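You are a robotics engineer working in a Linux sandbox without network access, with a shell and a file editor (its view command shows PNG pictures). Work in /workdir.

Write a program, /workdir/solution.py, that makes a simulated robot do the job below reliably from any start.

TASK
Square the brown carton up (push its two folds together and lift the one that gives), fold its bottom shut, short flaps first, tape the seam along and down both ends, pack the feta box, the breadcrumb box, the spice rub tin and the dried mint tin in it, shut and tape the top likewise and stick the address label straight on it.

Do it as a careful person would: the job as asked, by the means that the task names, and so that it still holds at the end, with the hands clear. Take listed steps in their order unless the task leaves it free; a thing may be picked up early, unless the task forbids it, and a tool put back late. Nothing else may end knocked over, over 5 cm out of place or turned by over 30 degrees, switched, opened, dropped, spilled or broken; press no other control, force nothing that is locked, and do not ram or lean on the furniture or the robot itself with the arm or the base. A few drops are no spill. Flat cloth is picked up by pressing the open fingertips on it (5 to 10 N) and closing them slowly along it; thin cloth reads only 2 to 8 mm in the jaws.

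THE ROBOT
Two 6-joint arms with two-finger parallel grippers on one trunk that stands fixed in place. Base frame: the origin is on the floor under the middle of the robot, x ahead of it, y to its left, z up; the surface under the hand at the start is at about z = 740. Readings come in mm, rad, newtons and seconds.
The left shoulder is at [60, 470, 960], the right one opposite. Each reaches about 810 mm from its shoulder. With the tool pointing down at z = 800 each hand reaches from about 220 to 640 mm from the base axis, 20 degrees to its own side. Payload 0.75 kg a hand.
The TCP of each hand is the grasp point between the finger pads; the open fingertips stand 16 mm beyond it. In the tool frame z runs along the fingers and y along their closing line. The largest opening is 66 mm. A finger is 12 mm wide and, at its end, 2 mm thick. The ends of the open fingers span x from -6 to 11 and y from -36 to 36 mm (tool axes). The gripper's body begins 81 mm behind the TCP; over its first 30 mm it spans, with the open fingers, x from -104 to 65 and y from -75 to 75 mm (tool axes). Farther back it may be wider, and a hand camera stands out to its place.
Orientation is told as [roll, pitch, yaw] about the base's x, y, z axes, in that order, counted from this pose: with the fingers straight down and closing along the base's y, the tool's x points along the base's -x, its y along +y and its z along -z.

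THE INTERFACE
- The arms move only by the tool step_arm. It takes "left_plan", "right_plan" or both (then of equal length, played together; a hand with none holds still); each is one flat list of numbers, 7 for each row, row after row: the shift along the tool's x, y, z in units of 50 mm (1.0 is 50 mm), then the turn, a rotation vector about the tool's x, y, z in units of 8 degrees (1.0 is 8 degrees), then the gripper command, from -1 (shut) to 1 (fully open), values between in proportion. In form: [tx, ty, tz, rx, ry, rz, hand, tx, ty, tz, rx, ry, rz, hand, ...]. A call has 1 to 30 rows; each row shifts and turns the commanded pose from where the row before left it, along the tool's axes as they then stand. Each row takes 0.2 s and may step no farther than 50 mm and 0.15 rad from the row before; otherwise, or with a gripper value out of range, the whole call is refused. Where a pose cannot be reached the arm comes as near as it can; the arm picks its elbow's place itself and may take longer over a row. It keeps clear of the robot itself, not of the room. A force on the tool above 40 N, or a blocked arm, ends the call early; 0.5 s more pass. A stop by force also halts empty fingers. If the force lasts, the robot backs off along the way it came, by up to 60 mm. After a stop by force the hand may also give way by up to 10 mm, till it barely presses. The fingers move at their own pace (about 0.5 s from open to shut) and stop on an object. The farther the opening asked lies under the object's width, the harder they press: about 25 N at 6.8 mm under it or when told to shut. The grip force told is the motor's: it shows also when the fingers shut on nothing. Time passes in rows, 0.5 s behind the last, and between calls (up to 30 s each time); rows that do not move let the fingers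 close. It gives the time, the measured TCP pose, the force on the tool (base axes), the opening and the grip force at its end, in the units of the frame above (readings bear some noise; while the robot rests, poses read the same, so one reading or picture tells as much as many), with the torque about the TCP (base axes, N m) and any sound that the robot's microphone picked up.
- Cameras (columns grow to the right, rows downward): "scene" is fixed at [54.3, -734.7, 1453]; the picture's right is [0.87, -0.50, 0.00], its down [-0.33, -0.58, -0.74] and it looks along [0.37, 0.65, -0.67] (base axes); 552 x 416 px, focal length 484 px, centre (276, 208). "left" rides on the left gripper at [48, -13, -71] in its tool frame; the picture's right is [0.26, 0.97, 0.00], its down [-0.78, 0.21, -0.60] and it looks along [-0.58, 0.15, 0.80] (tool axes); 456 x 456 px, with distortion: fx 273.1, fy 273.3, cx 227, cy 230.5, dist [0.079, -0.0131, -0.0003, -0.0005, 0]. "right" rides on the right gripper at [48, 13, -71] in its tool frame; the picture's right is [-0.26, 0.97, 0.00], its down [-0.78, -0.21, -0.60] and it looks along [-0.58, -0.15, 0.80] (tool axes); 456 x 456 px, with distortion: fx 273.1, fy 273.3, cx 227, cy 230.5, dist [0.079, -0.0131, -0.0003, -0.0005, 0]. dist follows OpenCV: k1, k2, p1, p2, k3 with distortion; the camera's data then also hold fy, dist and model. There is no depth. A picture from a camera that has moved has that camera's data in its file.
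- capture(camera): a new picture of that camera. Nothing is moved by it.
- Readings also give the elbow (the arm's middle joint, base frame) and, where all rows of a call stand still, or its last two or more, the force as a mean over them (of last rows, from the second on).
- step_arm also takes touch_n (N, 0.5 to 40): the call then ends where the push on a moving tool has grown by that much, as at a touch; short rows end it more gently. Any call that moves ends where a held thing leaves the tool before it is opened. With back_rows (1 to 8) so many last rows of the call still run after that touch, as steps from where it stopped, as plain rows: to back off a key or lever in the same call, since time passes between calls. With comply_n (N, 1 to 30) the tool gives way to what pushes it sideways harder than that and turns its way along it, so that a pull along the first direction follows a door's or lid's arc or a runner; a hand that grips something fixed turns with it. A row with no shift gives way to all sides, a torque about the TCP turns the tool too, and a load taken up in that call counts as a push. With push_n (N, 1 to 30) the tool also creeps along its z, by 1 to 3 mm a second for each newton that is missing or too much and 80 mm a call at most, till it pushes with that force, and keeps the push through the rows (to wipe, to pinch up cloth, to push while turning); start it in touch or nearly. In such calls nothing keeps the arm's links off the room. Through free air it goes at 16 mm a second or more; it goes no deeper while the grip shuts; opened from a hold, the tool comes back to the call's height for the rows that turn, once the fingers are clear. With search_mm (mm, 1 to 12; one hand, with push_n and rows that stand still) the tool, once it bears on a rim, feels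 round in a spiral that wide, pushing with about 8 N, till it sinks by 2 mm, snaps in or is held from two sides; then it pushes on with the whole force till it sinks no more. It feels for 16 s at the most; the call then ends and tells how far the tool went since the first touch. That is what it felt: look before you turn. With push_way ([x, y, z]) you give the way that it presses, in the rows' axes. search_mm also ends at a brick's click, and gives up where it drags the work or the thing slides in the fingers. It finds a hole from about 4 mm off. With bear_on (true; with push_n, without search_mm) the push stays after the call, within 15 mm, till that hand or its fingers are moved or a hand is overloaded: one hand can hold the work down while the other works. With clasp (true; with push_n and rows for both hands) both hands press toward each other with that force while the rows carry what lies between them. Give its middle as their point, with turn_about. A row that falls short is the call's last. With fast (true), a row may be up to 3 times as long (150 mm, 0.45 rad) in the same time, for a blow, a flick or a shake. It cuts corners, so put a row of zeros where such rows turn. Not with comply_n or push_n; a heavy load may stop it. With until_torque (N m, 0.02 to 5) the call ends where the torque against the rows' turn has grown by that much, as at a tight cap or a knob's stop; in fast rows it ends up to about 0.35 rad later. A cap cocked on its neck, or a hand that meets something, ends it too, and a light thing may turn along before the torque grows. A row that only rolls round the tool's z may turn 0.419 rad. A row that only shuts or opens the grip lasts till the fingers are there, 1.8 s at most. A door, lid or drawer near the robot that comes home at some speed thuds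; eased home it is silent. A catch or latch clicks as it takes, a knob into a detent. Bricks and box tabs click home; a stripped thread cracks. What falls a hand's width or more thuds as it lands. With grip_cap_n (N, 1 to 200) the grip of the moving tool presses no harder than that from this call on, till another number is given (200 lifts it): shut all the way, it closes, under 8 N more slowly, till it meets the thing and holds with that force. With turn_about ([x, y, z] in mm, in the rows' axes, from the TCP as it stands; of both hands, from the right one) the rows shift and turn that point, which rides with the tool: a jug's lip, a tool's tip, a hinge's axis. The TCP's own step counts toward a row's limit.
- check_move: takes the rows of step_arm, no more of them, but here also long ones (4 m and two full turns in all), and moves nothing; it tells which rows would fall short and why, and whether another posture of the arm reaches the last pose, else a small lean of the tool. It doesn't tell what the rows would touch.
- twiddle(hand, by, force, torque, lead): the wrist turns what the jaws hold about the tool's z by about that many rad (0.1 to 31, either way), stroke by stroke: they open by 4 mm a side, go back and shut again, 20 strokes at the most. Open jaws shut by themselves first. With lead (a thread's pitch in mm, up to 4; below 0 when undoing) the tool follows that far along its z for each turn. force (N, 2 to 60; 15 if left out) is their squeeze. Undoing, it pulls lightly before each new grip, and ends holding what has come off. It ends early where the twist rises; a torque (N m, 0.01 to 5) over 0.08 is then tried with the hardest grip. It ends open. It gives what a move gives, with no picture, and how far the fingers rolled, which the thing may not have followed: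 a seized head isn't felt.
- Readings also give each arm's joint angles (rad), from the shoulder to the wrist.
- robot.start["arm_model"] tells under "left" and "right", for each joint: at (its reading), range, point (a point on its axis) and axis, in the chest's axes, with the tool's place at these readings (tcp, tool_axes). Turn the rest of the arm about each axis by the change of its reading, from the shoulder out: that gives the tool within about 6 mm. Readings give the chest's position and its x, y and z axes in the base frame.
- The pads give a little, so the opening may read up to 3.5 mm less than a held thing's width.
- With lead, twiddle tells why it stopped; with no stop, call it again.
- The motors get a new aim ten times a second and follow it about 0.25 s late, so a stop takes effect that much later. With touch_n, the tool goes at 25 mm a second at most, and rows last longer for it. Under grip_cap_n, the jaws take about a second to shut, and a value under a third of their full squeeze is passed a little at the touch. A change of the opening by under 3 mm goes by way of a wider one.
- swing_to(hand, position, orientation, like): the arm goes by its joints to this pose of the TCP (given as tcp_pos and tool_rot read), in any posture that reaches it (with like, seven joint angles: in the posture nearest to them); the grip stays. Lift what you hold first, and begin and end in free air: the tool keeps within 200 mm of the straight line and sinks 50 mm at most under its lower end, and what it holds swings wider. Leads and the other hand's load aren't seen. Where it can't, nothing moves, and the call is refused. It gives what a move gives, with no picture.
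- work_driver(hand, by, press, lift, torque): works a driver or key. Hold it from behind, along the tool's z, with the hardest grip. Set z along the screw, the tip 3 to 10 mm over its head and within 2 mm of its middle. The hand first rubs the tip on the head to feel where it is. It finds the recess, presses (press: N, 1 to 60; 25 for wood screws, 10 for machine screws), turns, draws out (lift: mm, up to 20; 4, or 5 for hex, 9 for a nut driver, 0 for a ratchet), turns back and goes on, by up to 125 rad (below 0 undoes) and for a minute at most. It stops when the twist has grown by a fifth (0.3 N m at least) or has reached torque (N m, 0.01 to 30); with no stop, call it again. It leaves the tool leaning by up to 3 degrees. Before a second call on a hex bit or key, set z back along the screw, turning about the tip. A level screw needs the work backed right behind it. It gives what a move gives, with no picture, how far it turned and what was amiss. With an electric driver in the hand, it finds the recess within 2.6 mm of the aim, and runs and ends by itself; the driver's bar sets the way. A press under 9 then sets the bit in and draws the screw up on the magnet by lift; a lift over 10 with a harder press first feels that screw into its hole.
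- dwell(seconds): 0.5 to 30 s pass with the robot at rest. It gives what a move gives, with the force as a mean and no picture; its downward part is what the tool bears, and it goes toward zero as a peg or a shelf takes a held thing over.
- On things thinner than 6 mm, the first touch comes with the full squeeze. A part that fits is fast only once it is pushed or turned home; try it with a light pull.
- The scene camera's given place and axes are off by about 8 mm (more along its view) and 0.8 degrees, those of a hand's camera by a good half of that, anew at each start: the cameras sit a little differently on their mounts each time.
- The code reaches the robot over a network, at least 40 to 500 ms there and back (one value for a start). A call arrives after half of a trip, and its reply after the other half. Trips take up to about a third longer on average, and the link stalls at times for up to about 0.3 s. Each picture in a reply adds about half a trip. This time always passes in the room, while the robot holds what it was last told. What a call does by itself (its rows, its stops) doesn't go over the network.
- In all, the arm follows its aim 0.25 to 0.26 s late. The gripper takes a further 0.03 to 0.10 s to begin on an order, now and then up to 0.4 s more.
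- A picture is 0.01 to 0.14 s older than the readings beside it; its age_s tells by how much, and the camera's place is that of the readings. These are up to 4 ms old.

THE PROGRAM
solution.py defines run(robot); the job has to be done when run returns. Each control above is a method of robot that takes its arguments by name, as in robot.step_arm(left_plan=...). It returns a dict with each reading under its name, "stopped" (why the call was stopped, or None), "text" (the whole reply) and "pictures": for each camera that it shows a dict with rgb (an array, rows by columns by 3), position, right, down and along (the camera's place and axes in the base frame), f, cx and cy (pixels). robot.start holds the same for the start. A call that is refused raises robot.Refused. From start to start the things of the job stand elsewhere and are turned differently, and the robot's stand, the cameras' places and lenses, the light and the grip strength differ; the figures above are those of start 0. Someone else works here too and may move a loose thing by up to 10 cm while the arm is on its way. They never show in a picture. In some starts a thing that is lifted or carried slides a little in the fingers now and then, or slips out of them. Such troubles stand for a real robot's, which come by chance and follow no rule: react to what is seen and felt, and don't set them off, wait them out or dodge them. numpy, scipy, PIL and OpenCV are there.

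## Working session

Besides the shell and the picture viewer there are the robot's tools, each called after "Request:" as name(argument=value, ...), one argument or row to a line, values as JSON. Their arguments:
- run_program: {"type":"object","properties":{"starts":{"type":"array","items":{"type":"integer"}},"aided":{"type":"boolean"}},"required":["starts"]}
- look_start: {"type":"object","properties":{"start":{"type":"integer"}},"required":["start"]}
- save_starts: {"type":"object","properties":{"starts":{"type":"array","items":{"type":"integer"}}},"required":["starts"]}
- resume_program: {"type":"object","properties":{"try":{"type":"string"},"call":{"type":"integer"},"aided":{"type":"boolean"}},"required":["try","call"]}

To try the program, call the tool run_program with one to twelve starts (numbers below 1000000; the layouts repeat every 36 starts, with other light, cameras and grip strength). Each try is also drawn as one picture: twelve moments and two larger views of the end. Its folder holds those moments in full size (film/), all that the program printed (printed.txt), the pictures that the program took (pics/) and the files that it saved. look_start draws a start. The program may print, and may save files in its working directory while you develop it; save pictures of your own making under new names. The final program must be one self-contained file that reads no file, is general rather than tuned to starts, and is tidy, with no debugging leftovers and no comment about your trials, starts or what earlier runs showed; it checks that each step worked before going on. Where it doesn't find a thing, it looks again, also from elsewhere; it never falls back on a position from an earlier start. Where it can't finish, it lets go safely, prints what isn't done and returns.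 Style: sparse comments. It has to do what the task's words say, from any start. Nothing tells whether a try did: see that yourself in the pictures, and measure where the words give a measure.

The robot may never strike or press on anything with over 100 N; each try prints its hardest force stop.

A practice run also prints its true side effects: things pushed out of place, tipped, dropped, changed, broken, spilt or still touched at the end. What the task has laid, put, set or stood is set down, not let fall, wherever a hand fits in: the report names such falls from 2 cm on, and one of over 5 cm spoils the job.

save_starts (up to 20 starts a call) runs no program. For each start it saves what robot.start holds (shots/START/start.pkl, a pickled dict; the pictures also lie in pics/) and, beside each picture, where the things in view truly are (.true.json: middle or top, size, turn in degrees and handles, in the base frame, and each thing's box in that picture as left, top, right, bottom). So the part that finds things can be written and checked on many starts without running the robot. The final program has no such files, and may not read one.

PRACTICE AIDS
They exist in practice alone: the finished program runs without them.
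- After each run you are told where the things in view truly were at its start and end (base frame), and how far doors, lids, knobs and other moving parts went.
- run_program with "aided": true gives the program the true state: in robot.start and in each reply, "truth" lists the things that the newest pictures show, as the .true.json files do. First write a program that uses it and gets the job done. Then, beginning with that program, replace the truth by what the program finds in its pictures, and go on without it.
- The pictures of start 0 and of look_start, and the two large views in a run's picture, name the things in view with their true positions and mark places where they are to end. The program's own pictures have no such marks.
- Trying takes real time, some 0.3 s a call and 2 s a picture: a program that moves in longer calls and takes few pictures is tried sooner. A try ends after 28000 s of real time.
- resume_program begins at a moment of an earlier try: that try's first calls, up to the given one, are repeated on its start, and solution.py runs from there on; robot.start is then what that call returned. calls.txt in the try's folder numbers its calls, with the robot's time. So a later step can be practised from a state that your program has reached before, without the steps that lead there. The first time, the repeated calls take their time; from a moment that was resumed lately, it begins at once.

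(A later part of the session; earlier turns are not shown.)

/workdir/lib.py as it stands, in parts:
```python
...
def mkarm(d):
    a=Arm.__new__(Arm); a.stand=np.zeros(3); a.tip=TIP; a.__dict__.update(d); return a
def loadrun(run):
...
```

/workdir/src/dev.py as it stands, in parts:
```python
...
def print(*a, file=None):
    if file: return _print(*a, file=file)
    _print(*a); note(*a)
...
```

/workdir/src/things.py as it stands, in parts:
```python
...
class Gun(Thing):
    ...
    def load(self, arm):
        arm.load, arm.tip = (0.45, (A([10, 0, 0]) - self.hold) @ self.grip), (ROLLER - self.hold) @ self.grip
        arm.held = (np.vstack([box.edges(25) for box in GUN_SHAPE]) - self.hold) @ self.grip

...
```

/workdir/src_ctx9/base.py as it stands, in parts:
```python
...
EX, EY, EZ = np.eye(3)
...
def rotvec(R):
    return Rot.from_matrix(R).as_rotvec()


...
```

Request:
run_program(
  starts=[25,3,11,16,29,7],
  aided=true,
)

```text
start 25: the program ran to its end; ended at 247 s after 104 calls; force stops 0; side effects: none; picture: runs/063_start25/film.png
truly, at the start (base frame, mm): brown carton middle [460.0, -163.0, 742.0], turned -90.0 degrees; feta box middle [443.0, 239.0, 766.0], turned -92.0 degrees; brown carton inside top [415.0, -163.0, 823.0], turned -90.0 degrees; breadcrumb box middle [347.0, 243.0, 768.0], turned -92.0 degrees; spice rub tin middle [439.0, 129.0, 767.0], turned 178.0 degrees; dried mint tin middle [343.0, 133.0, 769.0], turned 178.0 degrees; address label middle [581.0, 60.0, 815.0], turned -90.0 degrees; goods board middle [393.0, 193.0, 744.0], turned 178.0 degrees; brown carton left bottom flap middle [372.0, -128.0, 748.0], turned to 0.0 degrees (shut 90.0, open 0.0); brown carton front bottom flap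 middle [368.0, -163.0, 742.0], turned to 0.0 degrees (shut 90.0, open 0.0); brown carton left wall middle [459.0, -128.0, 748.0], turned to 2.0 degrees (shut 90.0, open 0.0); label feeder middle [607.0, 60.0, 777.0], turned -90.0 degrees; brown carton back bottom flap middle [369.0, -323.0, 751.0], turned to 0.0 degrees (shut 90.0, open 0.0); brown carton right bottom flap middle [373.0, -358.0, 745.0], turned to -0.0 degrees (shut 90.0, open 0.0); brown carton back wall middle [460.0, -323.0, 751.0], turned to 178.0 degrees (shut 90.0, open 0.0); brown carton left top flap middle [547.0, -127.0, 748.0], turned to 0.0 degrees (shut 90.0, open 0.0)
truly, at the end (base frame, mm): brown carton middle [325.0, -270.0, 871.0], turned -52.0 degrees; feta box middle [443.0, 239.0, 766.0], turned -92.0 degrees; brown carton inside top [389.0, -220.0, 916.0], turned -52.0 degrees; breadcrumb box middle [347.0, 243.0, 768.0], turned -92.0 degrees; spice rub tin middle [439.0, 129.0, 767.0], turned 178.0 degrees; address label middle [581.0, 60.0, 815.0], turned -90.0 degrees; brown carton right bottom flap middle [462.0, -311.0, 959.0], turned to -0.0 degrees (shut 90.0, open 0.0); brown carton front bottom flap middle [325.0, -270.0, 963.0], turned to 0.0 degrees (shut 90.0, open 0.0); brown carton right wall middle [462.0, -311.0, 871.0], turned to 90.1 degrees (shut 90.0, open 0.0); brown carton back bottom flap middle [453.0, -168.0, 963.0], turned to 0.0 degrees (shut 90.0, open 0.0); brown carton left bottom flap middle [317.0, -128.0, 959.0], turned to 0.0 degrees (shut 90.0, open 0.0); brown carton back wall middle [453.0, -168.0, 871.0], turned to 89.9 degrees (shut 90.0, open 0.0); brown carton right top flap middle [462.0, -311.0, 784.0], turned to -0.0 degrees (shut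 90.0, open 0.0); brown carton front top flap middle [325.0, -270.0, 780.0], turned to 0.1 degrees (shut 90.0, open 0.0); brown carton left wall middle [317.0, -128.0, 871.0], turned to 90.1 degrees (shut 90.0, open 0.0); brown carton back top flap middle [453.0, -168.0, 780.0], turned to 0.2 degrees (shut 90.0, open 0.0)
truly, parts that move: brown carton left bottom flap turns from 90 (shut) to 0 (open) degrees: 0 at the start, 0 to 0 on the way, 0 at the end; brown carton front bottom flap turns from 90 (shut) to 0 (open) degrees: 0 at the start, 0 to 0 on the way, 0 at the end; brown carton left wall turns from 90 (shut) to 0 (open) degrees: 2 at the start, 2 to 135 on the way, 90.1 at the end; brown carton back bottom flap turns from 90 (shut) to 0 (open) degrees: 0 at the start, 0 to 0 on the way, 0 at the end; brown carton right bottom flap turns from 90 (shut) to 0 (open) degrees: -0 at the start, -0 to -0 on the way, -0 at the end; brown carton back wall turns from 90 (shut) to 0 (open) degrees: 178 at the start, 45 to 178 on the way, 89.9 at the end; brown carton left top flap turns from 90 (shut) to 0 (open) degrees: 0 at the start, 0 to 0 on the way, 0 at the end; brown carton right wall turns from 90 (shut) to 0 (open) degrees: 2 at the start, 2 to 135 on the way, 90.1 at the end
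D0@33/60s
D1@84/192s
D2@101/235s
101 FAILED the bottom flaps do not fold ['fold', 'fold_flaps']

start 3: the program ran to its end; ended at 1685 s after 826 calls; force stops 0; side effects: none; picture: runs/063_start3/film.png
truly, at the start (base frame, mm): feta box middle [428.0, 229.0, 766.0], turned -94.0 degrees; brown carton inside top [415.0, -141.0, 823.0], turned -125.0 degrees; breadcrumb box middle [332.0, 236.0, 768.0], turned -94.0 degrees; spice rub tin middle [420.0, 120.0, 767.0], turned 176.0 degrees; dried mint tin middle [324.0, 127.0, 769.0], turned 176.0 degrees; address label middle [591.0, 68.0, 815.0], turned -95.0 degrees; brown carton back bottom flap middle [285.0, -245.0, 751.0], turned to 0.0 degrees (shut 90.0, open 0.0); brown carton front bottom flap middle [377.0, -114.0, 742.0], turned to 0.0 degrees (shut 90.0, open 0.0); brown carton left bottom flap middle [400.0, -87.0, 748.0], turned to 0.0 degrees (shut 90.0, open 0.0); brown carton right bottom flap middle [269.0, -276.0, 745.0], turned to -0.0 degrees (shut 90.0, open 0.0); brown carton back wall middle [360.0, -297.0, 751.0], turned to 178.0 degrees (shut 90.0, open 0.0); brown carton left wall middle [472.0, -137.0, 748.0], turned to 2.0 degrees (shut 90.0, open 0.0); brown carton right wall middle [340.0, -326.0, 745.0], turned to 2.0 degrees (shut 90.0, open 0.0); goods board middle [376.0, 185.0, 744.0], turned 176.0 degrees; brown carton back top flap middle [435.0, -349.0, 751.0], turned to 0.0 degrees (shut 90.0, open 0.0); brown carton front top flap middle [527.0, -218.0, 742.0], turned to 0.0 degrees (shut 90.0, open 0.0)
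truly, at the end (base frame, mm): brown carton middle [457.0, -168.0, 792.0], turned -53.0 degrees; address label middle [591.0, 68.0, 815.0], turned -95.0 degrees; brown carton right top flap middle [438.0, -278.0, 839.0], turned to 90.5 degrees (shut 90.0, open 0.0); brown carton back top flap middle [359.0, -243.0, 843.0], turned to 90.2 degrees (shut 90.0, open 0.0); brown carton front top flap middle [424.0, -192.0, 843.0], turned to 90.3 degrees (shut 90.0, open 0.0); brown carton right wall middle [463.0, -311.0, 792.0], turned to 89.8 degrees (shut 90.0, open 0.0); brown carton back wall middle [327.0, -267.0, 792.0], turned to 90.2 degrees (shut 90.0, open 0.0); brown carton left top flap middle [346.0, -157.0, 839.0], turned to 90.4 degrees (shut 90.0, open 0.0); brown carton left wall middle [321.0, -125.0, 792.0], turned to 89.8 degrees (shut 90.0, open 0.0); goods board middle [376.0, 185.0, 744.0], turned 176.0 degrees
truly, parts that move: brown carton back bottom flap turns from 90 (shut) to 0 (open) degrees: 0 at the start, 0 to 90.3 on the way, 90 at the end; brown carton front bottom flap turns from 90 (shut) to 0 (open) degrees: 0 at the start, 0 to 90.3 on the way, 90 at the end; brown carton left bottom flap turns from 90 (shut) to 0 (open) degrees: 0 at the start, 0 to 138.8 on the way, 89.7 at the end; brown carton right bottom flap turns from 90 (shut) to 0 (open) degrees: -0 at the start, -0 to 144.3 on the way, 89.8 at the end; brown carton back wall turns from 90 (shut) to 0 (open) degrees: 178 at the start, 45 to 178 on the way, 90.2 at the end; brown carton left wall turns from 90 (shut) to 0 (open) degrees: 2 at the start, 2 to 135 on the way, 89.8 at the end; brown carton right wall turns from 90 (shut) to 0 (open) degrees: 2 at the start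, 2 to 135 on the way, 89.8 at the end; brown carton back top flap turns from 90 (shut) to 0 (open) degrees: 0 at the start, -87.4 to 90.3 on the way, 90.2 at the end
D0@33/50s
D1@90/189s
D2@107/226s
D3@153/332s
189 SOUND ['draw_tape'] snap
D4@207/458s
D5@250/556s
Trouble: the feta box did not show from close by
D6@433/814s
D7@481/919s
518 SOUND ['draw_tape'] rip, snap, rip
519 SOUND ['draw_tape'] snap
574 SOUND ['draw_tape'] rip, snap, rip
575 SOUND ['draw_tape'] snap
621 SOUND ['start_tape'] rip, snap, rip
622 SOUND ['start_tape'] snap, rip
631 SOUND ['draw_tape'] rip, snap, rip
632 SOUND ['draw_tape'] snap
691 SOUND ['draw_tape'] snap, rip
692 SOUND ['draw_tape'] snap
736 SOUND ['start_tape'] snap, rip, snap, rip
746 SOUND ['draw_tape'] rip, snap, rip
747 SOUND ['draw_tape'] snap
794 SOUND ['start_tape'] snap, rip, snap, rip
803 SOUND ['draw_tape'] rip, snap, rip
804 SOUND ['draw_tape'] snap
823 FAILED the top seam is not taped ['tape', 'tape_seam']

start 11: the program ran to its end; ended at 849 s after 444 calls; force stops 0; side effects: none; picture: runs/063_start11/film.png
truly, at the start (base frame, mm): feta box middle [335.0, 109.0, 766.0], turned -3.0 degrees; brown carton inside top [381.0, -257.0, 823.0], turned -4.0 degrees; breadcrumb box middle [330.0, 14.0, 768.0], turned -3.0 degrees; spice rub tin middle [445.0, 103.0, 767.0], turned -93.0 degrees; dried mint tin middle [439.0, 7.0, 769.0], turned -93.0 degrees; address label middle [576.0, 25.0, 815.0], turned -92.0 degrees; brown carton front bottom flap middle [378.0, -304.0, 742.0], turned to 0.0 degrees (shut 90.0, open 0.0); brown carton left bottom flap middle [343.0, -297.0, 748.0], turned to 0.0 degrees (shut 90.0, open 0.0); brown carton back bottom flap middle [537.0, -314.0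, 751.0], turned to 0.0 degrees (shut 90.0, open 0.0); brown carton left wall middle [349.0, -210.0, 748.0], turned to 2.0 degrees (shut 90.0, open 0.0); brown carton back wall middle [543.0, -223.0, 751.0], turned to 178.0 degrees (shut 90.0, open 0.0); brown carton front top flap middle [390.0, -121.0, 742.0], turned to 0.0 degrees (shut 90.0, open 0.0); brown carton left top flap middle [354.0, -123.0, 748.0], turned to 0.0 degrees (shut 90.0, open 0.0); brown carton back top flap middle [549.0, -132.0, 751.0], turned to 0.0 degrees (shut 90.0, open 0.0); goods board middle [380.0, 59.0, 744.0], turned -93.0 degrees; carton leaflet middle [758.0, -290.0, 873.0], turned -95.0 degrees
truly, at the end (base frame, mm): brown carton middle [448.0, -170.0, 792.0], turned -52.0 degrees; feta box middle [356.0, -241.0, 802.0], turned 36.0 degrees; breadcrumb box middle [357.0, -241.0, 764.0], turned 38.0 degrees; spice rub tin middle [418.0, -193.0, 763.0], turned -57.0 degrees; dried mint tin middle [421.0, -191.0, 803.0], turned 64.0 degrees; address label middle [576.0, 25.0, 815.0], turned -92.0 degrees; brown carton right top flap middle [455.0, -313.0, 880.0], turned to 0.8 degrees (shut 90.0, open 0.0); brown carton back top flap middle [294.0, -291.0, 868.0], turned to -52.7 degrees (shut 90.0, open 0.0); brown carton right wall middle [455.0, -314.0, 792.0], turned to 89.3 degrees (shut 90.0, open 0.0); brown carton back wall middle [319.0, -271.0, 792.0], turned to 90.7 degrees (shut 90.0, open 0.0); brown carton left top flap middle [313.0, -128.0, 880.0], turned to 0.3 degrees (shut 90.0, open 0.0); brown carton front top flap middle [475.0, -150.0, 866.0], turned to -55.0 degrees (shut 90.0, open 0.0); brown carton right bottom flap middle [430.0, -282.0, 746.0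], turned to 89.8 degrees (shut 90.0, open 0.0); brown carton back bottom flap middle [352.0, -247.0, 742.0], turned to 90.0 degrees (shut 90.0, open 0.0); brown carton left wall middle [313.0, -128.0, 792.0], turned to 89.3 degrees (shut 90.0, open 0.0); brown carton front bottom flap middle [416.0, -195.0, 742.0], turned to 90.1 degrees (shut 90.0, open 0.0)
truly, parts that move: brown carton front bottom flap turns from 90 (shut) to 0 (open) degrees: 0 at the start, 0 to 90.3 on the way, 90.1 at the end; brown carton left bottom flap turns from 90 (shut) to 0 (open) degrees: 0 at the start, 0 to 143.8 on the way, 89.8 at the end; brown carton back bottom flap turns from 90 (shut) to 0 (open) degrees: 0 at the start, -2.5 to 90.4 on the way, 90 at the end; brown carton left wall turns from 90 (shut) to 0 (open) degrees: 2 at the start, 2 to 135.1 on the way, 89.3 at the end; brown carton back wall turns from 90 (shut) to 0 (open) degrees: 178 at the start, 45 to 178 on the way, 90.7 at the end; brown carton front top flap turns from 90 (shut) to 0 (open) degrees: 0 at the start, -95.3 to 0.7 on the way, -55 at the end; brown carton left top flap turns from 90 (shut) to 0 (open) degrees: 0 at the start, 0 to 0.4 on the way, 0.3 at the end; brown carton back top flap turns from 90 (shut) to 0 (open) degrees: 0 at the start, -89.7 to 0.8 on the way, -52.7 at the end
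D0@33/50s
D1@97/213s
D2@115/252s
D3@161/359s
197 SOUND ['draw_tape'] snap
D4@216/487s
D5@262/590s
Trouble: the breadcrumb box did not show from close by
D6@441/842s
441 FAILED the top flaps do not fold ['fold', 'fold_flaps']

start 16: the program ran to its end; ended at 298 s after 120 calls; force stops 0; side effects: none; picture: runs/063_start16/film.png
truly, at the start (base frame, mm): brown carton middle [423.0, -169.0, 742.0], turned -96.0 degrees; feta box middle [308.0, 27.0, 766.0], turned 92.0 degrees; brown carton inside top [379.0, -164.0, 823.0], turned -96.0 degrees; breadcrumb box middle [403.0, 30.0, 768.0], turned 92.0 degrees; spice rub tin middle [304.0, 136.0, 767.0], turned 2.0 degrees; dried mint tin middle [400.0, 139.0, 769.0], turned 2.0 degrees; address label middle [573.0, 103.0, 815.0], turned -110.0 degrees; goods board middle [354.0, 76.0, 744.0], turned 2.0 degrees; brown carton left bottom flap middle [340.0, -125.0, 748.0], turned to 0.0 degrees (shut 90.0, open 0.0); brown carton front bottom flap middle [332.0, -159.0, 742.0], turned to 0.0 degrees (shut 90.0, open 0.0); brown carton left wall middle [427.0, -135.0, 748.0], turned to 2.0 degrees (shut 90.0, open 0.0); brown carton back bottom flap middle [315.0, -318.0, 751.0], turned to 0.0 degrees (shut 90.0, open 0.0); brown carton back wall middle [405.0, -328.0, 751.0], turned to 178.0 degrees (shut 90.0, open 0.0); brown carton right bottom flap middle [314.0, -353.0, 745.0], turned to -0.0 degrees (shut 90.0, open 0.0); brown carton left top flap middle [514.0, -144.0, 748.0], turned to 0.0 degrees (shut 90.0, open 0.0); brown carton front top flap middle [514.0, -180.0, 742.0], turned to 0.0 degrees (shut 90.0, open 0.0)
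truly, at the end (base frame, mm): brown carton middle [326.0, -268.0, 871.0], turned -52.0 degrees; brown carton inside top [390.0, -217.0, 916.0], turned -52.0 degrees; spice rub tin middle [304.0, 136.0, 767.0], turned 2.0 degrees; dried mint tin middle [400.0, 139.0, 769.0], turned 2.0 degrees; brown carton front bottom flap middle [326.0, -268.0, 963.0], turned to 0.2 degrees (shut 90.0, open 0.0); brown carton right bottom flap middle [462.0, -309.0, 959.0], turned to -0.0 degrees (shut 90.0, open 0.0); brown carton right wall middle [463.0, -309.0, 871.0], turned to 89.8 degrees (shut 90.0, open 0.0); brown carton back bottom flap middle [455.0, -166.0, 963.0], turned to -1.2 degrees (shut 90.0, open 0.0); brown carton left bottom flap middle [318.0, -126.0, 959.0], turned to 1.3 degrees (shut 90.0, open 0.0); brown carton back wall middle [454.0, -166.0, 871.0], turned to 90.2 degrees (shut 90.0, open 0.0); brown carton right top flap middle [462.0, -309.0, 784.0], turned to 0.1 degrees (shut 90.0, open 0.0); brown carton front top flap middle [326.0, -268.0, 780.0], turned to 0.3 degrees (shut 90.0, open 0.0); brown carton left wall middle [317.0, -126.0, 871.0], turned to 89.8 degrees (shut 90.0, open 0.0); brown carton back top flap middle [454.0, -167.0, 780.0], turned to 1.0 degrees (shut 90.0, open 0.0); brown carton left top flap middle [317.0, -126.0, 784.0], turned to 0.0 degrees (shut 90.0, open 0.0)
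truly, parts that move: brown carton left bottom flap turns from 90 (shut) to 0 (open) degrees: 0 at the start, 0 to 5.5 on the way, 1.3 at the end; brown carton front bottom flap turns from 90 (shut) to 0 (open) degrees: 0 at the start, 0 to 0.2 on the way, 0.2 at the end; brown carton left wall turns from 90 (shut) to 0 (open) degrees: 2 at the start, 2 to 135 on the way, 89.8 at the end; brown carton back bottom flap turns from 90 (shut) to 0 (open) degrees: 0 at the start, -2.4 to 0.4 on the way, -1.2 at the end; brown carton back wall turns from 90 (shut) to 0 (open) degrees: 178 at the start, 45 to 178 on the way, 90.2 at the end; brown carton right bottom flap turns from 90 (shut) to 0 (open) degrees: -0 at the start, -0 to -0 on the way, -0 at the end; brown carton left top flap turns from 90 (shut) to 0 (open) degrees: 0 at the start, 0 to 0 on the way, 0 at the end; brown carton front top flap turns from 90 (shut) to 0 (open) degrees: 0 at the start, 0 to 0.5 on the way, 0.3 at the end
D0@33/57s
D1@100/247s
D2@117/288s
117 FAILED the bottom flaps do not fold ['fold', 'fold_flaps']

start 29: the program ran to its end; ended at 1698 s after 827 calls; force stops 0; side effects: none; picture: runs/063_start29/film.png
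truly, at the start (base frame, mm): brown carton middle [461.0, -258.0, 742.0], turned -78.0 degrees; feta box middle [360.0, 63.0, 766.0], turned -3.0 degrees; brown carton inside top [417.0, -267.0, 823.0], turned -78.0 degrees; breadcrumb box middle [354.0, -33.0, 768.0], turned -3.0 degrees; spice rub tin middle [470.0, 57.0, 767.0], turned -93.0 degrees; dried mint tin middle [464.0, -39.0, 769.0], turned -93.0 degrees; address label middle [591.0, -29.0, 815.0], turned -112.0 degrees; brown carton left bottom flap middle [368.0, -242.0, 748.0], turned to 0.0 degrees (shut 90.0, open 0.0); brown carton front bottom flap middle [372.0, -277.0, 742.0], turned to 0.0 degrees (shut 90.0, open 0.0); brown carton left wall middle [453.0, -223.0, 748.0], turned to 2.0 degrees (shut 90.0, open 0.0); goods board middle [405.0, 12.0, 744.0], turned -93.0 degrees; brown carton back bottom flap middle [405.0, -433.0, 751.0], turned to 0.0 degrees (shut 90.0, open 0.0); brown carton back wall middle [495.0, -414.0, 751.0], turned to 178.0 degrees (shut 90.0, open 0.0); brown carton left top flap middle [539.0, -205.0, 748.0], turned to 0.0 degrees (shut 90.0, open 0.0); brown carton front top flap middle [550.0, -238.0, 742.0], turned to 0.0 degrees (shut 90.0, open 0.0); brown carton right bottom flap middle [417.0, -467.0, 745.0], turned to -0.0 degrees (shut 90.0, open 0.0)
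truly, at the end (base frame, mm): brown carton middle [433.0, -219.0, 792.0], turned -51.0 degrees; address label middle [591.0, -29.0, 815.0], turned -112.0 degrees; brown carton right top flap middle [419.0, -332.0, 839.0], turned to 90.3 degrees (shut 90.0, open 0.0); brown carton back top flap middle [340.0, -299.0, 843.0], turned to 90.2 degrees (shut 90.0, open 0.0); brown carton front top flap middle [402.0, -245.0, 843.0], turned to 90.3 degrees (shut 90.0, open 0.0); brown carton back wall middle [309.0, -325.0, 792.0], turned to 91.3 degrees (shut 90.0, open 0.0); brown carton right wall middle [445.0, -363.0, 792.0], turned to 88.7 degrees (shut 90.0, open 0.0); brown carton left top flap middle [324.0, -213.0, 839.0], turned to 90.4 degrees (shut 90.0, open 0.0); brown carton left wall middle [297.0, -182.0, 792.0], turned to 88.7 degrees (shut 90.0, open 0.0)
truly, parts that move: brown carton left bottom flap turns from 90 (shut) to 0 (open) degrees: 0 at the start, 0 to 143.8 on the way, 89.7 at the end; brown carton front bottom flap turns from 90 (shut) to 0 (open) degrees: 0 at the start, -0.1 to 90.4 on the way, 90 at the end; brown carton left wall turns from 90 (shut) to 0 (open) degrees: 2 at the start, 2 to 135 on the way, 88.7 at the end; brown carton back bottom flap turns from 90 (shut) to 0 (open) degrees: 0 at the start, -2.5 to 90.4 on the way, 90 at the end; brown carton back wall turns from 90 (shut) to 0 (open) degrees: 178 at the start, 45 to 178 on the way, 91.3 at the end; brown carton left top flap turns from 90 (shut) to 0 (open) degrees: 0 at the start, 0 to 143.9 on the way, 90.4 at the end; brown carton front top flap turns from 90 (shut) to 0 (open) degrees: 0 at the start, -93.5 to 90.3 on the way, 90.3 at the end; brown carton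 right bottom flap turns from 90 (shut) to 0 (open) degrees: -0 at the start, -0.2 to 144.5 on the way, 89.8 at the end
D0@33/52s
D1@103/221s
D2@121/262s
D3@169/372s
206 SOUND ['draw_tape'] snap
D4@225/501s
D5@252/574s
D6@407/784s
D7@459/896s
486 SOUND ['start_tape'] rip, snap, rip
487 SOUND ['start_tape'] snap, rip, rip
497 SOUND ['draw_tape'] rip, snap, rip
498 SOUND ['draw_tape'] snap
546 SOUND ['start_tape'] rip, snap, rip
547 SOUND ['start_tape'] snap, rip
556 SOUND ['draw_tape'] rip, snap, rip
557 SOUND ['draw_tape'] snap
606 SOUND ['start_tape'] rip, snap, rip
607 SOUND ['start_tape'] snap, rip
618 SOUND ['draw_tape'] snap
668 SOUND ['start_tape'] rip, snap, rip, snap, rip
669 SOUND ['start_tape'] snap, rip
682 SOUND ['draw_tape'] snap
732 SOUND ['start_tape'] snap, rip
744 SOUND ['draw_tape'] rip, snap, rip
745 SOUND ['draw_tape'] snap
791 SOUND ['start_tape'] rip, snap, rip
792 SOUND ['start_tape'] snap, rip
803 SOUND ['draw_tape'] snap
824 FAILED the top seam is not taped ['tape', 'tape_seam']

start 7: the program ran to its end; ended at 1624 s after 811 calls; force stops 0; side effects: none; picture: runs/063_start7/film.png
truly, at the start (base frame, mm): brown carton middle [422.0, -60.0, 742.0], turned -90.0 degrees; feta box middle [425.0, 255.0, 766.0], turned 177.0 degrees; brown carton inside top [377.0, -60.0, 823.0], turned -90.0 degrees; breadcrumb box middle [431.0, 351.0, 768.0], turned 177.0 degrees; spice rub tin middle [315.0, 261.0, 767.0], turned 87.0 degrees; dried mint tin middle [321.0, 357.0, 769.0], turned 87.0 degrees; address label middle [581.0, 160.0, 815.0], turned -90.0 degrees; brown carton left bottom flap middle [335.0, -25.0, 748.0], turned to 0.0 degrees (shut 90.0, open 0.0); brown carton front bottom flap middle [331.0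, -60.0, 742.0], turned to 0.0 degrees (shut 90.0, open 0.0); goods board middle [380.0, 306.0, 744.0], turned 87.0 degrees; brown carton left wall middle [422.0, -25.0, 748.0], turned to 2.0 degrees (shut 90.0, open 0.0); brown carton back bottom flap middle [331.0, -220.0, 751.0], turned to 0.0 degrees (shut 90.0, open 0.0); brown carton back wall middle [422.0, -220.0, 751.0], turned to 178.0 degrees (shut 90.0, open 0.0); brown carton right bottom flap middle [335.0, -255.0, 745.0], turned to -0.0 degrees (shut 90.0, open 0.0); brown carton left top flap middle [509.0, -25.0, 748.0], turned to 0.0 degrees (shut 90.0, open 0.0); brown carton front top flap middle [513.0, -60.0, 742.0], turned to 0.0 degrees (shut 90.0, open 0.0)
truly, at the end (base frame, mm): brown carton middle [457.0, -165.0, 792.0], turned -52.0 degrees; brown carton right top flap middle [440.0, -276.0, 839.0], turned to 90.1 degrees (shut 90.0, open 0.0); brown carton back top flap middle [361.0, -242.0, 843.0], turned to 90.2 degrees (shut 90.0, open 0.0); brown carton front top flap middle [425.0, -190.0, 843.0], turned to 90.3 degrees (shut 90.0, open 0.0); brown carton back wall middle [329.0, -268.0, 792.0], turned to 90.6 degrees (shut 90.0, open 0.0); brown carton right wall middle [466.0, -308.0, 792.0], turned to 89.4 degrees (shut 90.0, open 0.0); brown carton left top flap middle [346.0, -156.0, 839.0], turned to 90.0 degrees (shut 90.0, open 0.0); goods board middle [380.0, 306.0, 744.0], turned 87.0 degrees; brown carton left wall middle [320.0, -125.0, 792.0], turned to 89.4 degrees (shut 90.0, open 0.0)
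truly, parts that move: brown carton left bottom flap turns from 90 (shut) to 0 (open) degrees: 0 at the start, 0 to 144.2 on the way, 89.7 at the end; brown carton front bottom flap turns from 90 (shut) to 0 (open) degrees: 0 at the start, 0 to 90.3 on the way, 90 at the end; brown carton left wall turns from 90 (shut) to 0 (open) degrees: 2 at the start, 2 to 135 on the way, 89.4 at the end; brown carton back bottom flap turns from 90 (shut) to 0 (open) degrees: 0 at the start, 0 to 90.3 on the way, 90 at the end; brown carton back wall turns from 90 (shut) to 0 (open) degrees: 178 at the start, 45 to 178 on the way, 90.6 at the end; brown carton right bottom flap turns from 90 (shut) to 0 (open) degrees: -0 at the start, -0 to 141.7 on the way, 89.8 at the end; brown carton left top flap turns from 90 (shut) to 0 (open) degrees: 0 at the start, 0 to 143.8 on the way, 90 at the end; brown carton front top flap turns from 90 (shut) to 0 (open) degrees: 0 at the start, -93.1 to 90.3 on the way, 90.3 at the end
D0@33/50s
D1@76/165s
D2@93/202s
D3@141/306s
180 SOUND ['draw_tape'] snap
D4@198/432s
D5@242/529s
D6@414/757s
D7@464/864s
501 SOUND ['draw_tape'] rip, snap, rip
502 SOUND ['draw_tape'] snap
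560 SOUND ['draw_tape'] rip, snap, rip
561 SOUND ['draw_tape'] snap
615 SOUND ['draw_tape'] rip, snap, rip
616 SOUND ['draw_tape'] snap
671 SOUND ['draw_tape'] snap, rip
672 SOUND ['draw_tape'] snap
729 SOUND ['draw_tape'] rip, snap, rip
730 SOUND ['draw_tape'] snap
788 SOUND ['draw_tape'] rip, snap, rip
789 SOUND ['draw_tape'] snap
808 FAILED the top seam is not taped ['tape', 'tape_seam']
```

```bash
cd /workdir; cat hall.txt | cut -c1-200 | grep -v " ok " ; for s in 25 16; do tail -4 runs/063_start$s/notes.txt; done; grep carton runs/063_start11/notes.txt | tail -12; echo; grep -h "see carton\|MISS carton" runs/063_start{3,7,29}/notes.txt | cut -c1-130 | awk '$1<520' | head -70; cat lg.py
```

```text
100 see carton 2 0.33 [ 386. -218.  -54.] mv=1 err=-4,2,-2.0 [0.0, -3.0] [0.0, 90.0] 0 0 0 0
D2@101/235s
101 FAILED the bottom flaps do not fold ['fold', 'fold_flaps']
101 back_off
116 see carton 2 0.36 [ 390. -218.  -52.] mv=0 err=0,-1,-0.4 [0.0, 0.0] [0.0, 90.0] -1 0 1 0
D2@117/288s
117 FAILED the bottom flaps do not fold ['fold', 'fold_flaps']
117 back_off
62 see carton 2 0.30 [ 452. -308.  -49.] mv=0 err=-11,-90,-45.1 0
67 see carton 1 0.20 [ 448. -308.  -49.] mv=5 err=-15,-91,-44.9 0 2
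96 see carton 3 0.21 [ 408. -353.  -66.] mv=0 err=1,4,-0.8 90 92
114 see carton 2 0.37 [ 389. -219.  -52.] mv=0 err=3,1,0.5 [0.0, 0.0] [0.0, 0.0] -1 0 1 0
146 see carton 2 0.30 [ 387. -220.  -53.] mv=1 err=2,2,0.1 [90.0, 90.0] [0.0, -3.0] -1 0 86 85
160 see carton 2 0.31 [ 388. -219.  -49.] mv=2 err=3,3,0.3 [90.0, 90.0] [51.0, 51.0] 52 52 88 88
215 see carton 2 0.29 [ 384. -216.  -49.] mv=0 err=0,6,0.2 [90.0, 90.0] [90.0, 90.0] 90 90 90 90
233 see carton 2 0.38 [ 392. -214.  -52.] mv=0 err=2,2,0.3 [0.0, 0.0] [0.0, 0.0] 0 1 0 1
247 see carton 2 0.37 [ 388. -216.  -53.] mv=1 err=2,4,-0.2 [0.0, 0.0] [90.0, -57.0] -51 -55 0 1
261 see carton 2 0.36 [ 387. -217.  -53.] mv=0 err=2,3,-0.3 [0.0, 0.0] [-51.0, -60.0] -53 -55 0 1
280 see carton 2 0.36 [ 388. -217.  -53.] mv=0 err=3,3,-0.2 [0.0, 0.0] [-51.0, -60.0] -53 -55 0 1
440 see carton 2 0.37 [ 386. -217.  -52.] mv=1 err=2,4,0.2 [0.0, 0.0] [90.0, -60.0] -53 -55 0 1

32 see carton 15 0.29 [ 401. -235. -125.] mv=133 err=-6,-4,0.1 0.0 2
61 see carton 2 0.29 [ 408. -229.  -98.] mv=0 err=-6,-1,1.1 0 2
64 see carton 1 0.19 [ 416. -225.  -98.] mv=9 err=2,3,1.3 0 2
89 see carton 2 0.23 [ 424. -293.  -86.] mv=0 err=-8,4,-0.2 90 92
106 see carton 2 0.39 [ 390. -215.  -53.] mv=0 err=-6,1,-0.1 [0.0, 0.0] [-3.0, 0.0] 0 0 0 0
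138 see carton 2 0.37 [ 390. -216.  -52.] mv=0 err=-7,1,-0.1 [90.0, 90.0] [-3.0, 0.0] 0 0 83 87
152 see carton 2 0.32 [ 389. -218.  -50.] mv=1 err=-8,1,-0.0 [90.0, 90.0] [51.0, 51.0] 52 52 87 87
206 see carton 2 0.32 [ 388. -219.  -50.] mv=0 err=-7,1,0.3 [90.0, 90.0] [90.0, 90.0] 90 90 90 90
224 see carton 2 0.40 [ 395. -213.  -52.] mv=1 err=-7,-1,0.0 [-3.0, 0.0] [0.0, 0.0] 1 1 0 0
238 see carton 2 0.41 [ 386. -220.  -53.] mv=1 err=-6,-1,0.1 [-3.0, 0.0] [90.0, -57.0] -49 -56 0 0
249 see carton 2 0.39 [ 386. -220.  -54.] mv=1 err=-6,-1,-0.3 [-3.0, 0.0] [-54.0, -60.0] -51 -56 0 0
282 see carton 2 0.40 [ 385. -220.  -53.] mv=1 err=-7,-1,-0.3 [-3.0, 0.0] [-51.0, -60.0] -51 -56 0 0
432 see carton 2 0.40 [ 385. -220.  -53.] mv=0 err=-6,-2,-0.1 [-3.0, 0.0] [-51.0, -60.0] -51 -56 0 0
465 see carton 2 0.32 [ 385. -219.  -53.] mv=0 err=-6,-1,-0.3 [90.0, 90.0] [-51.0, -60.0] -51 -56 86 87
480 see carton 2 0.30 [ 385. -218.  -53.] mv=1 err=-7,-0,-0.4 [90.0, 90.0] [51.0, 51.0] 52 49 87 87
32 see carton 15 0.27 [ 422. -145.  -90.] mv=107 err=0,-6,-0.2 0.0 2
52 see carton 1 0.22 [ 424. -137.  -89.] mv=10 err=2,2,0.9 0.0 2
75 see carton 2 0.23 [ 420. -294.  -86.] mv=0 err=-2,1,0.9 90 92
92 see carton 2 0.37 [ 389. -220.  -51.] mv=0 err=-4,-4,-0.1 [0.0, 0.0] [0.0, 0.0] 0 0 0 0
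125 see carton 2 0.30 [ 390. -222.  -51.] mv=0 err=-4,-4,-0.4 [90.0, 90.0] [0.0, 0.0] 0 0 87 85
140 see carton 2 0.31 [ 389. -223.  -50.] mv=1 err=-2,-3,-0.2 [90.0, 90.0] [51.0, 51.0] 52 52 88 88
197 see carton 2 0.28 [ 388. -222.  -50.] mv=0 err=-3,-1,0.2 [90.0, 90.0] [90.0, 90.0] 90 90 90 90
216 see carton 2 0.38 [ 394. -217.  -52.] mv=0 err=-4,-4,0.3 [0.0, 0.0] [0.0, 0.0] 0 0 0 0
228 see carton 2 0.32 [ 390. -217.  -52.] mv=1 err=-3,-2,-0.2 [0.0, 0.0] [90.0, -57.0] -50 -53 0 0
241 see carton 2 0.38 [ 390. -219.  -53.] mv=1 err=-2,-3,-0.2 [0.0, 0.0] [-51.0, -57.0] -52 -55 0 0
413 see carton 2 0.37 [ 390. -219.  -52.] mv=0 err=-2,-3,-0.3 [0.0, 0.0] [-51.0, -57.0] -52 -55 0 0
447 see carton 2 0.29 [ 391. -219.  -52.] mv=0 err=-2,-3,-0.6 [90.0, 90.0] [-51.0, -57.0] -52 -55 86 87
463 see carton 2 0.30 [ 392. -219.  -51.] mv=1 err=-1,-3,-0.1 [90.0, 90.0] [51.0, 51.0] 51 50 88 88
32 see carton 15 0.23 [ 478. -335.  -77.] mv=126 err=1,1,0.6 0.0 2
60 see carton 2 0.32 [ 397. -365.  -81.] mv=0 err=-1,-1,0.1 0 2
71 see carton 2 0.29 [ 365. -341.  -81.] mv=0 err=0,-1,0.3 0 2
74 see carton 1 0.23 [ 369. -336.  -81.] mv=8 err=4,4,-0.2 0 2
102 see carton 3 0.21 [ 399. -358.  -67.] mv=0 err=-0,2,0.0 90 92
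120 see carton 2 0.33 [ 371. -269.  -49.] mv=0 err=-3,1,-0.1 [0.0, 0.0] [0.0, 0.0] -1 0 1 0
154 see carton 2 0.29 [ 369. -267.  -48.] mv=0 err=-5,4,0.0 [90.0, 90.0] [0.0, 0.0] -1 0 86 87
168 see carton 2 0.30 [ 371. -272.  -46.] mv=1 err=-0,2,0.3 [90.0, 90.0] [51.0, 51.0] 52 52 88 88
224 see carton 2 0.31 [ 369. -273.  -47.] mv=0 err=-1,2,0.1 [90.0, 90.0] [90.0, 90.0] 90 90 90 90
240 see carton 2 0.38 [ 376. -267.  -50.] mv=0 err=-1,1,0.1 [0.0, 0.0] [0.0, 0.0] 1 1 0 0
251 see carton 2 0.38 [ 372. -268.  -51.] mv=0 err=-1,2,0.3 [0.0, 0.0] [-51.0, -57.0] -51 -54 0 0
406 see carton 2 0.40 [ 367. -270.  -51.] mv=0 err=-1,2,0.5 [0.0, 0.0] [-51.0, -57.0] -51 -54 0 0
441 see carton 2 0.32 [ 368. -271.  -51.] mv=0 err=-1,4,-0.3 [90.0, 90.0] [-51.0, -54.0] -51 -54 87 86
458 see carton 2 0.29 [ 370. -270.  -50.] mv=1 err=-2,2,0.3 [90.0, 90.0] [51.0, 51.0] 52 51 88 88
518 see carton 2 0.29 [ 368. -269.  -51.] mv=0 err=-3,3,-0.4 [90.0, 90.0] [90.0, 90.0] 90 90 90 90
import sys; from lib import *
log,V,arms=loadrun(sys.argv[1]); lo,hi=int(sys.argv[2]),int(sys.argv[3])
for n,name,kw,o,A_,*who in log:
    if lo<=n<=hi and 'left_tcp_pos' in o:
        s=f"{n} {who[0][0][:9] if who and who[0] else name[:4]} {len(kw.get('left_plan',kw.get('right_plan',[])))//7} t={o['time_s']:.0f}"
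        for h in SIDE:
            a=mkarm(A_[h]); p,R=a.pose; s+=f" | {(p+R@MID).round()} e{(p-a.target[0]).round()} F{a.force.round()} {a.opening:.0f}"
        print(s.replace('. ',' ').replace('.]',']'),o.get('heard') or '')
```

```bash
cd /workdir; cat > tp.py <<'E'
import sys; from lib import *
log,V,arms=loadrun(sys.argv[1]); lo,hi=int(sys.argv[2]),int(sys.argv[3])
import pickle
k=4 if lo<260 else 8
st=pickle.load(open(f'runs/{sys.argv[1]}/ck_{k}.pkl','rb')); b=st['job']['box'][2]; ax=b['axes']; c=b['centre']+EZ*(b['height']+8)
for n,name,kw,o,A_,*who in log:
    if lo<=n<=hi and 'left_tcp_pos' in o and name!='capture':
        a=mkarm(A_['right']); p,R=a.pose; pt,Rt=a.target; l=mkarm(A_['left'])
        r=(p+R@a.tip-c)@ax; rt=(pt+Rt@a.tip-c)@ax
        print(n,who[0][0][:10],'aim',rt.round(),'is',r.round(),'push',(a.push@ax).round(),'F',(a.force@ax).round(),f'op{a.opening:.1f}','rot',(np.degrees(rotvec(R@Rt.T))@ax).round(1),'q',np.degrees(a.q).round(),o.get('heard') or '')
E
python3 tp.py 063_start3 174 190 | sed 's/\. / /g; s/\.\]/]/g; s/  */ /g'; echo;  python3 tp.py 063_start3 500 520 | sed 's/\. / /g; s/\.\]/]/g; s/  */ /g'; echo; python3 tp.py 063_start29 483 498 | sed 's/\. / /g; s/\.\]/]/g; s/  */ /g'
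```

```text
174 aim_gun aim [155 0 45] is [153 -0 43] push [0 0 0] F [ -4 -8 -10] op21.8 rot [-0.2 0.4 -0 ] q [ 9 -3 83 18 63 -35] 
176 start_tape aim [152 -0 -50] is [151 -3 -53] push [0 0 0] F [1 0 0] op21.8 rot [-0.4 0.2 0.3] q [ 9 -3 102 22 46 -43] 
177 start_tape aim [152 -0 -50] is [151 -0 -50] push [0 0 0] F [ 1 2 -8] op21.8 rot [-0.1 0 -0 ] q [ 10 -4 102 22 46 -42] 
178 start_tape aim [121 0 -49] is [118 -5 -51] push [-8 0 0] F [10 9 -3] op22.6 rot [-0.8 -0.9 2.2] q [ 12 -5 104 23 47 -41] rip
179 start_tape aim [120 0 -9] is [117 -0 -6] push [-8 0 4] F [ 4 1 -10] op22.8 rot [-0 -0.8 2.3] q [ 12 -6 96 21 54 -38] rip
180 draw_tape aim [97 -0 12] is [87 -3 13] push [ -4 0 -11] F [ 3 7 11] op21.8 rot [-0.3 1.1 0.5] q [ 20 -10 97 11 54 -25] rip, rip
181 draw_tape aim [30 0 12] is [24 -7 12] push [ -4 0 -11] F [2 6 9] op21.8 rot [-0.6 0.6 0.5] q [ 37 -13 101 -7 53 -5] rip, rip
182 pin_aside aim [30 0 12] is [23 -8 11] push [ -4 0 -11] F [1 5 9] op21.8 rot [-0.8 0.5 0.6] q [ 37 -13 101 -7 53 -5] 
183 pin_aside aim [30 0 12] is [23 -8 12] push [ -4 0 -11] F [2 4 9] op21.8 rot [-0.6 0.6 0.4] q [ 37 -14 101 -7 53 -4] 
184 pin_aside aim [30 0 12] is [23 -8 12] push [ -4 0 -11] F [2 4 8] op21.8 rot [-0.7 0.6 0.4] q [ 37 -14 101 -7 53 -4] 
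185 draw_tape aim [-105 0 11] is [-102 -2 12] push [-3 0 -9] F [ 5 -6 3] op21.8 rot [-0.6 -1 1 ] q [ 68 -5 94 -33 64 28] rip, rip, rip
186 draw_tape aim [-118 0 11] is [-127 -8 -2] push [-3 0 -9] F [ 5 -6 -8] op21.8 rot [-2 0.5 0.1] q [ 71 -3 93 -34 65 32] 
187 draw_tape aim [-130 0 -10] is [-127 -3 -13] push [ 8 -0 -4] F [-12 6 -4] op22.1 rot [ 0.1 1.4 -1.2] q [ 94 38 72 -71 98 36] 
188 draw_tape aim [-128 0 -46] is [-123 -5 -51] push [12 -0 -3] F [-15 7 -5] op22.3 rot [ 0.3 1.2 -1.8] q [ 93 36 77 -68 94 43] rip
189 draw_tape aim [-170 0 60] is [-172 0 59] push [0 0 0] F [ 12 -8 -10] op22.3 rot [ 0.3 0.4 -0.3] q [ 94 29 56 -62 99 26] snap
190 withdraw aim [-170 0 60] is [-173 0 59] push [0 0 0] F [10 -7 -8] op22.3 rot [ 0.3 0.5 -0.2] q [ 94 29 56 -62 99 26] 

500 aim_gun aim [155 0 45] is [155 -1 43] push [0 0 0] F [ 4 7 -3] op21.8 rot [-0.3 0.1 0.1] q [ 7 -9 110 34 37 -52] 
501 aim_gun aim [155 0 45] is [155 1 47] push [0 0 0] F [ 2 -1 -8] op21.8 rot [ 0.2 -0.2 -0.3] q [ 7 -9 110 33 37 -51] 
503 aim_gun aim [155 0 45] is [154 1 45] push [0 0 0] F [-3 -7 -8] op21.8 rot [0 0.1 0 ] q [ 10 -5 101 18 48 -37] 
505 start_tape aim [152 -0 -50] is [151 1 -52] push [0 0 0] F [ 1 1 -1] op21.8 rot [-0.2 0.1 0.5] q [ 10 -1 115 28 31 -49] 
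506 start_tape aim [152 -0 -50] is [151 -1 -53] push [0 0 0] F [ 5 9 -4] op21.8 rot [-0.4 0.2 -0 ] q [ 10 -1 115 27 31 -48] 
507 start_tape aim [152 -0 -50] is [152 -0 -49] push [0 0 0] F [ 4 7 -5] op21.8 rot [ 0 -0.1 0.1] q [ 10 -2 115 28 31 -49] 
508 start_tape aim [121 0 -49] is [120 -4 -51] push [-8 0 0] F [ 9 9 -3] op22.3 rot [-0.5 -0.9 2 ] q [ 13 -3 117 29 32 -48] rip
509 start_tape aim [120 0 -9] is [117 0 -5] push [-8 0 4] F [ 4 -1 -11] op22.6 rot [-0 -0.7 1.9] q [ 13 -5 111 24 39 -41] rip
510 draw_tape aim [97 -0 12] is [88 -3 11] push [ -4 0 -11] F [ 4 6 10] op21.8 rot [-0.3 0.8 0.5] q [ 21 -10 112 10 38 -24] rip, rip
511 draw_tape aim [30 0 12] is [26 -5 10] push [ -4 0 -11] F [2 3 6] op21.8 rot [-0.6 0.1 0.9] q [ 38 -12 115 -13 38 4] rip, rip
512 pin_aside aim [30 0 12] is [25 -5 11] push [ -4 0 -11] F [2 3 6] op21.8 rot [-0.6 0.1 0.9] q [ 38 -12 115 -13 38 4] 
513 pin_aside aim [30 0 12] is [25 -5 11] push [ -4 0 -11] F [2 3 7] op21.8 rot [-0.6 0.2 0.8] q [ 38 -12 115 -13 38 4] 
514 pin_aside aim [30 0 12] is [25 -6 10] push [ -4 0 -11] F [2 2 5] op21.8 rot [-0.7 0.3 0.7] q [ 38 -12 115 -13 38 4] 
515 draw_tape aim [-105 0 11] is [-104 1 10] push [-3 0 -9] F [ 5 -6 2] op21.8 rot [-0 -1 1.4] q [ 69 -2 106 -41 53 42] rip, rip, rip, rip
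516 draw_tape aim [-118 0 11] is [-127 -8 -2] push [-3 0 -9] F [ 4 -7 -6] op21.8 rot [-1.7 0.5 0.6] q [ 71 0 104 -40 55 45] 
517 draw_tape aim [-130 0 -10] is [-128 -1 -17] push [ 8 -0 -4] F [-16 6 -6] op22.1 rot [ 0.5 1.2 -0.6] q [ 94 48 70 -70 96 44] rip, rip
518 draw_tape aim [-128 0 -46] is [-121 -1 -52] push [12 -0 -3] F [-18 6 -8] op22.6 rot [ 0.7 1 -1.4] q [ 92 47 75 -68 92 51] rip, snap, rip
519 draw_tape aim [-170 0 60] is [-172 1 59] push [0 0 0] F [ 1 -1 -9] op22.8 rot [0.4 0.5 0.2] q [ 93 33 64 -61 94 37] snap
520 withdraw aim [-170 0 60] is [-173 1 60] push [0 0 0] F [-0 0 -8] op22.6 rot [0.5 0.7 0.2] q [ 93 33 64 -61 94 37] 

484 start_tape aim [152 0 -50] is [150 -4 -54] push [0 0 0] F [ 2 -2 -0] op21.8 rot [-0.6 0.4 -0.4] q [ 1 -3 120 42 33 -70] 
485 start_tape aim [152 0 -50] is [149 -0 -50] push [0 0 0] F [-4 -4 -4] op21.8 rot [-0.1 0.3 0.7] q [ 1 -3 119 43 34 -71] 
486 start_tape aim [121 0 -49] is [116 -6 -53] push [-8 0 0] F [11 7 -7] op23.4 rot [-0.7 -0.2 2.6] q [ 3 -5 121 43 36 -70] rip, snap, rip
487 start_tape aim [121 0 -9] is [116 -2 -10] push [-8 0 4] F [ 6 1 -10] op23.3 rot [-0.2 -0.6 2.3] q [ 4 -8 117 37 41 -61] snap, rip, rip
488 draw_tape aim [98 -0 12] is [86 -4 11] push [ -4 0 -11] F [ 5 5 12] op21.8 rot [-0.1 1.1 0.5] q [ 12 -15 119 25 38 -45] rip, rip
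489 draw_tape aim [30 0 12] is [25 -5 11] push [ -4 0 -11] F [ 4 6 11] op21.8 rot [-0.1 0.3 0.7] q [ 30 -20 124 -1 33 -14] rip, rip
490 pin_aside aim [30 0 12] is [24 -6 11] push [ -4 0 -11] F [ 3 5 10] op21.8 rot [-0.1 0.4 0.6] q [ 30 -20 124 -1 33 -14] 
491 pin_aside aim [30 0 12] is [24 -6 11] push [ -4 0 -11] F [ 3 5 10] op21.8 rot [-0 0.4 0.7] q [ 30 -21 124 -1 33 -14] 
492 pin_aside aim [30 0 12] is [24 -5 12] push [ -4 0 -11] F [ 2 4 12] op21.8 rot [0.1 0.4 0.7] q [ 30 -21 124 -1 33 -14] 
493 pin_aside aim [30 0 12] is [24 -5 12] push [ -4 0 -11] F [ 3 4 10] op21.8 rot [0.1 0.5 0.7] q [ 30 -21 124 -1 33 -14] 
494 draw_tape aim [-105 0 11] is [-107 -2 11] push [-3 0 -9] F [ 5 -4 3] op21.8 rot [-0.6 -0.4 1 ] q [ 68 -14 119 -42 48 42] rip, rip, rip
495 draw_tape aim [-118 0 11] is [-125 -11 0] push [-3 0 -9] F [ 4 -5 -6] op21.8 rot [-1.8 0.8 -0.3] q [ 71 -11 118 -43 50 46] 
496 draw_tape aim [-130 0 -10] is [-129 -5 -19] push [ 8 -0 -4] F [-6 -0 -0] op22.0 rot [-0.3 1.1 -0.9] q [ 98 37 92 -69 92 55] rip
497 draw_tape aim [-128 0 -46] is [-123 -6 -53] push [12 -0 -3] F [-15 4 -9] op22.8 rot [ 0.1 0.9 -1.7] q [ 96 37 96 -68 87 61] rip, snap, rip
498 draw_tape aim [-170 0 60] is [-175 -3 58] push [0 0 0] F [-0 2 -9] op22.8 rot [-0.1 0.8 -0.5] q [ 97 20 87 -61 89 47] snap
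```

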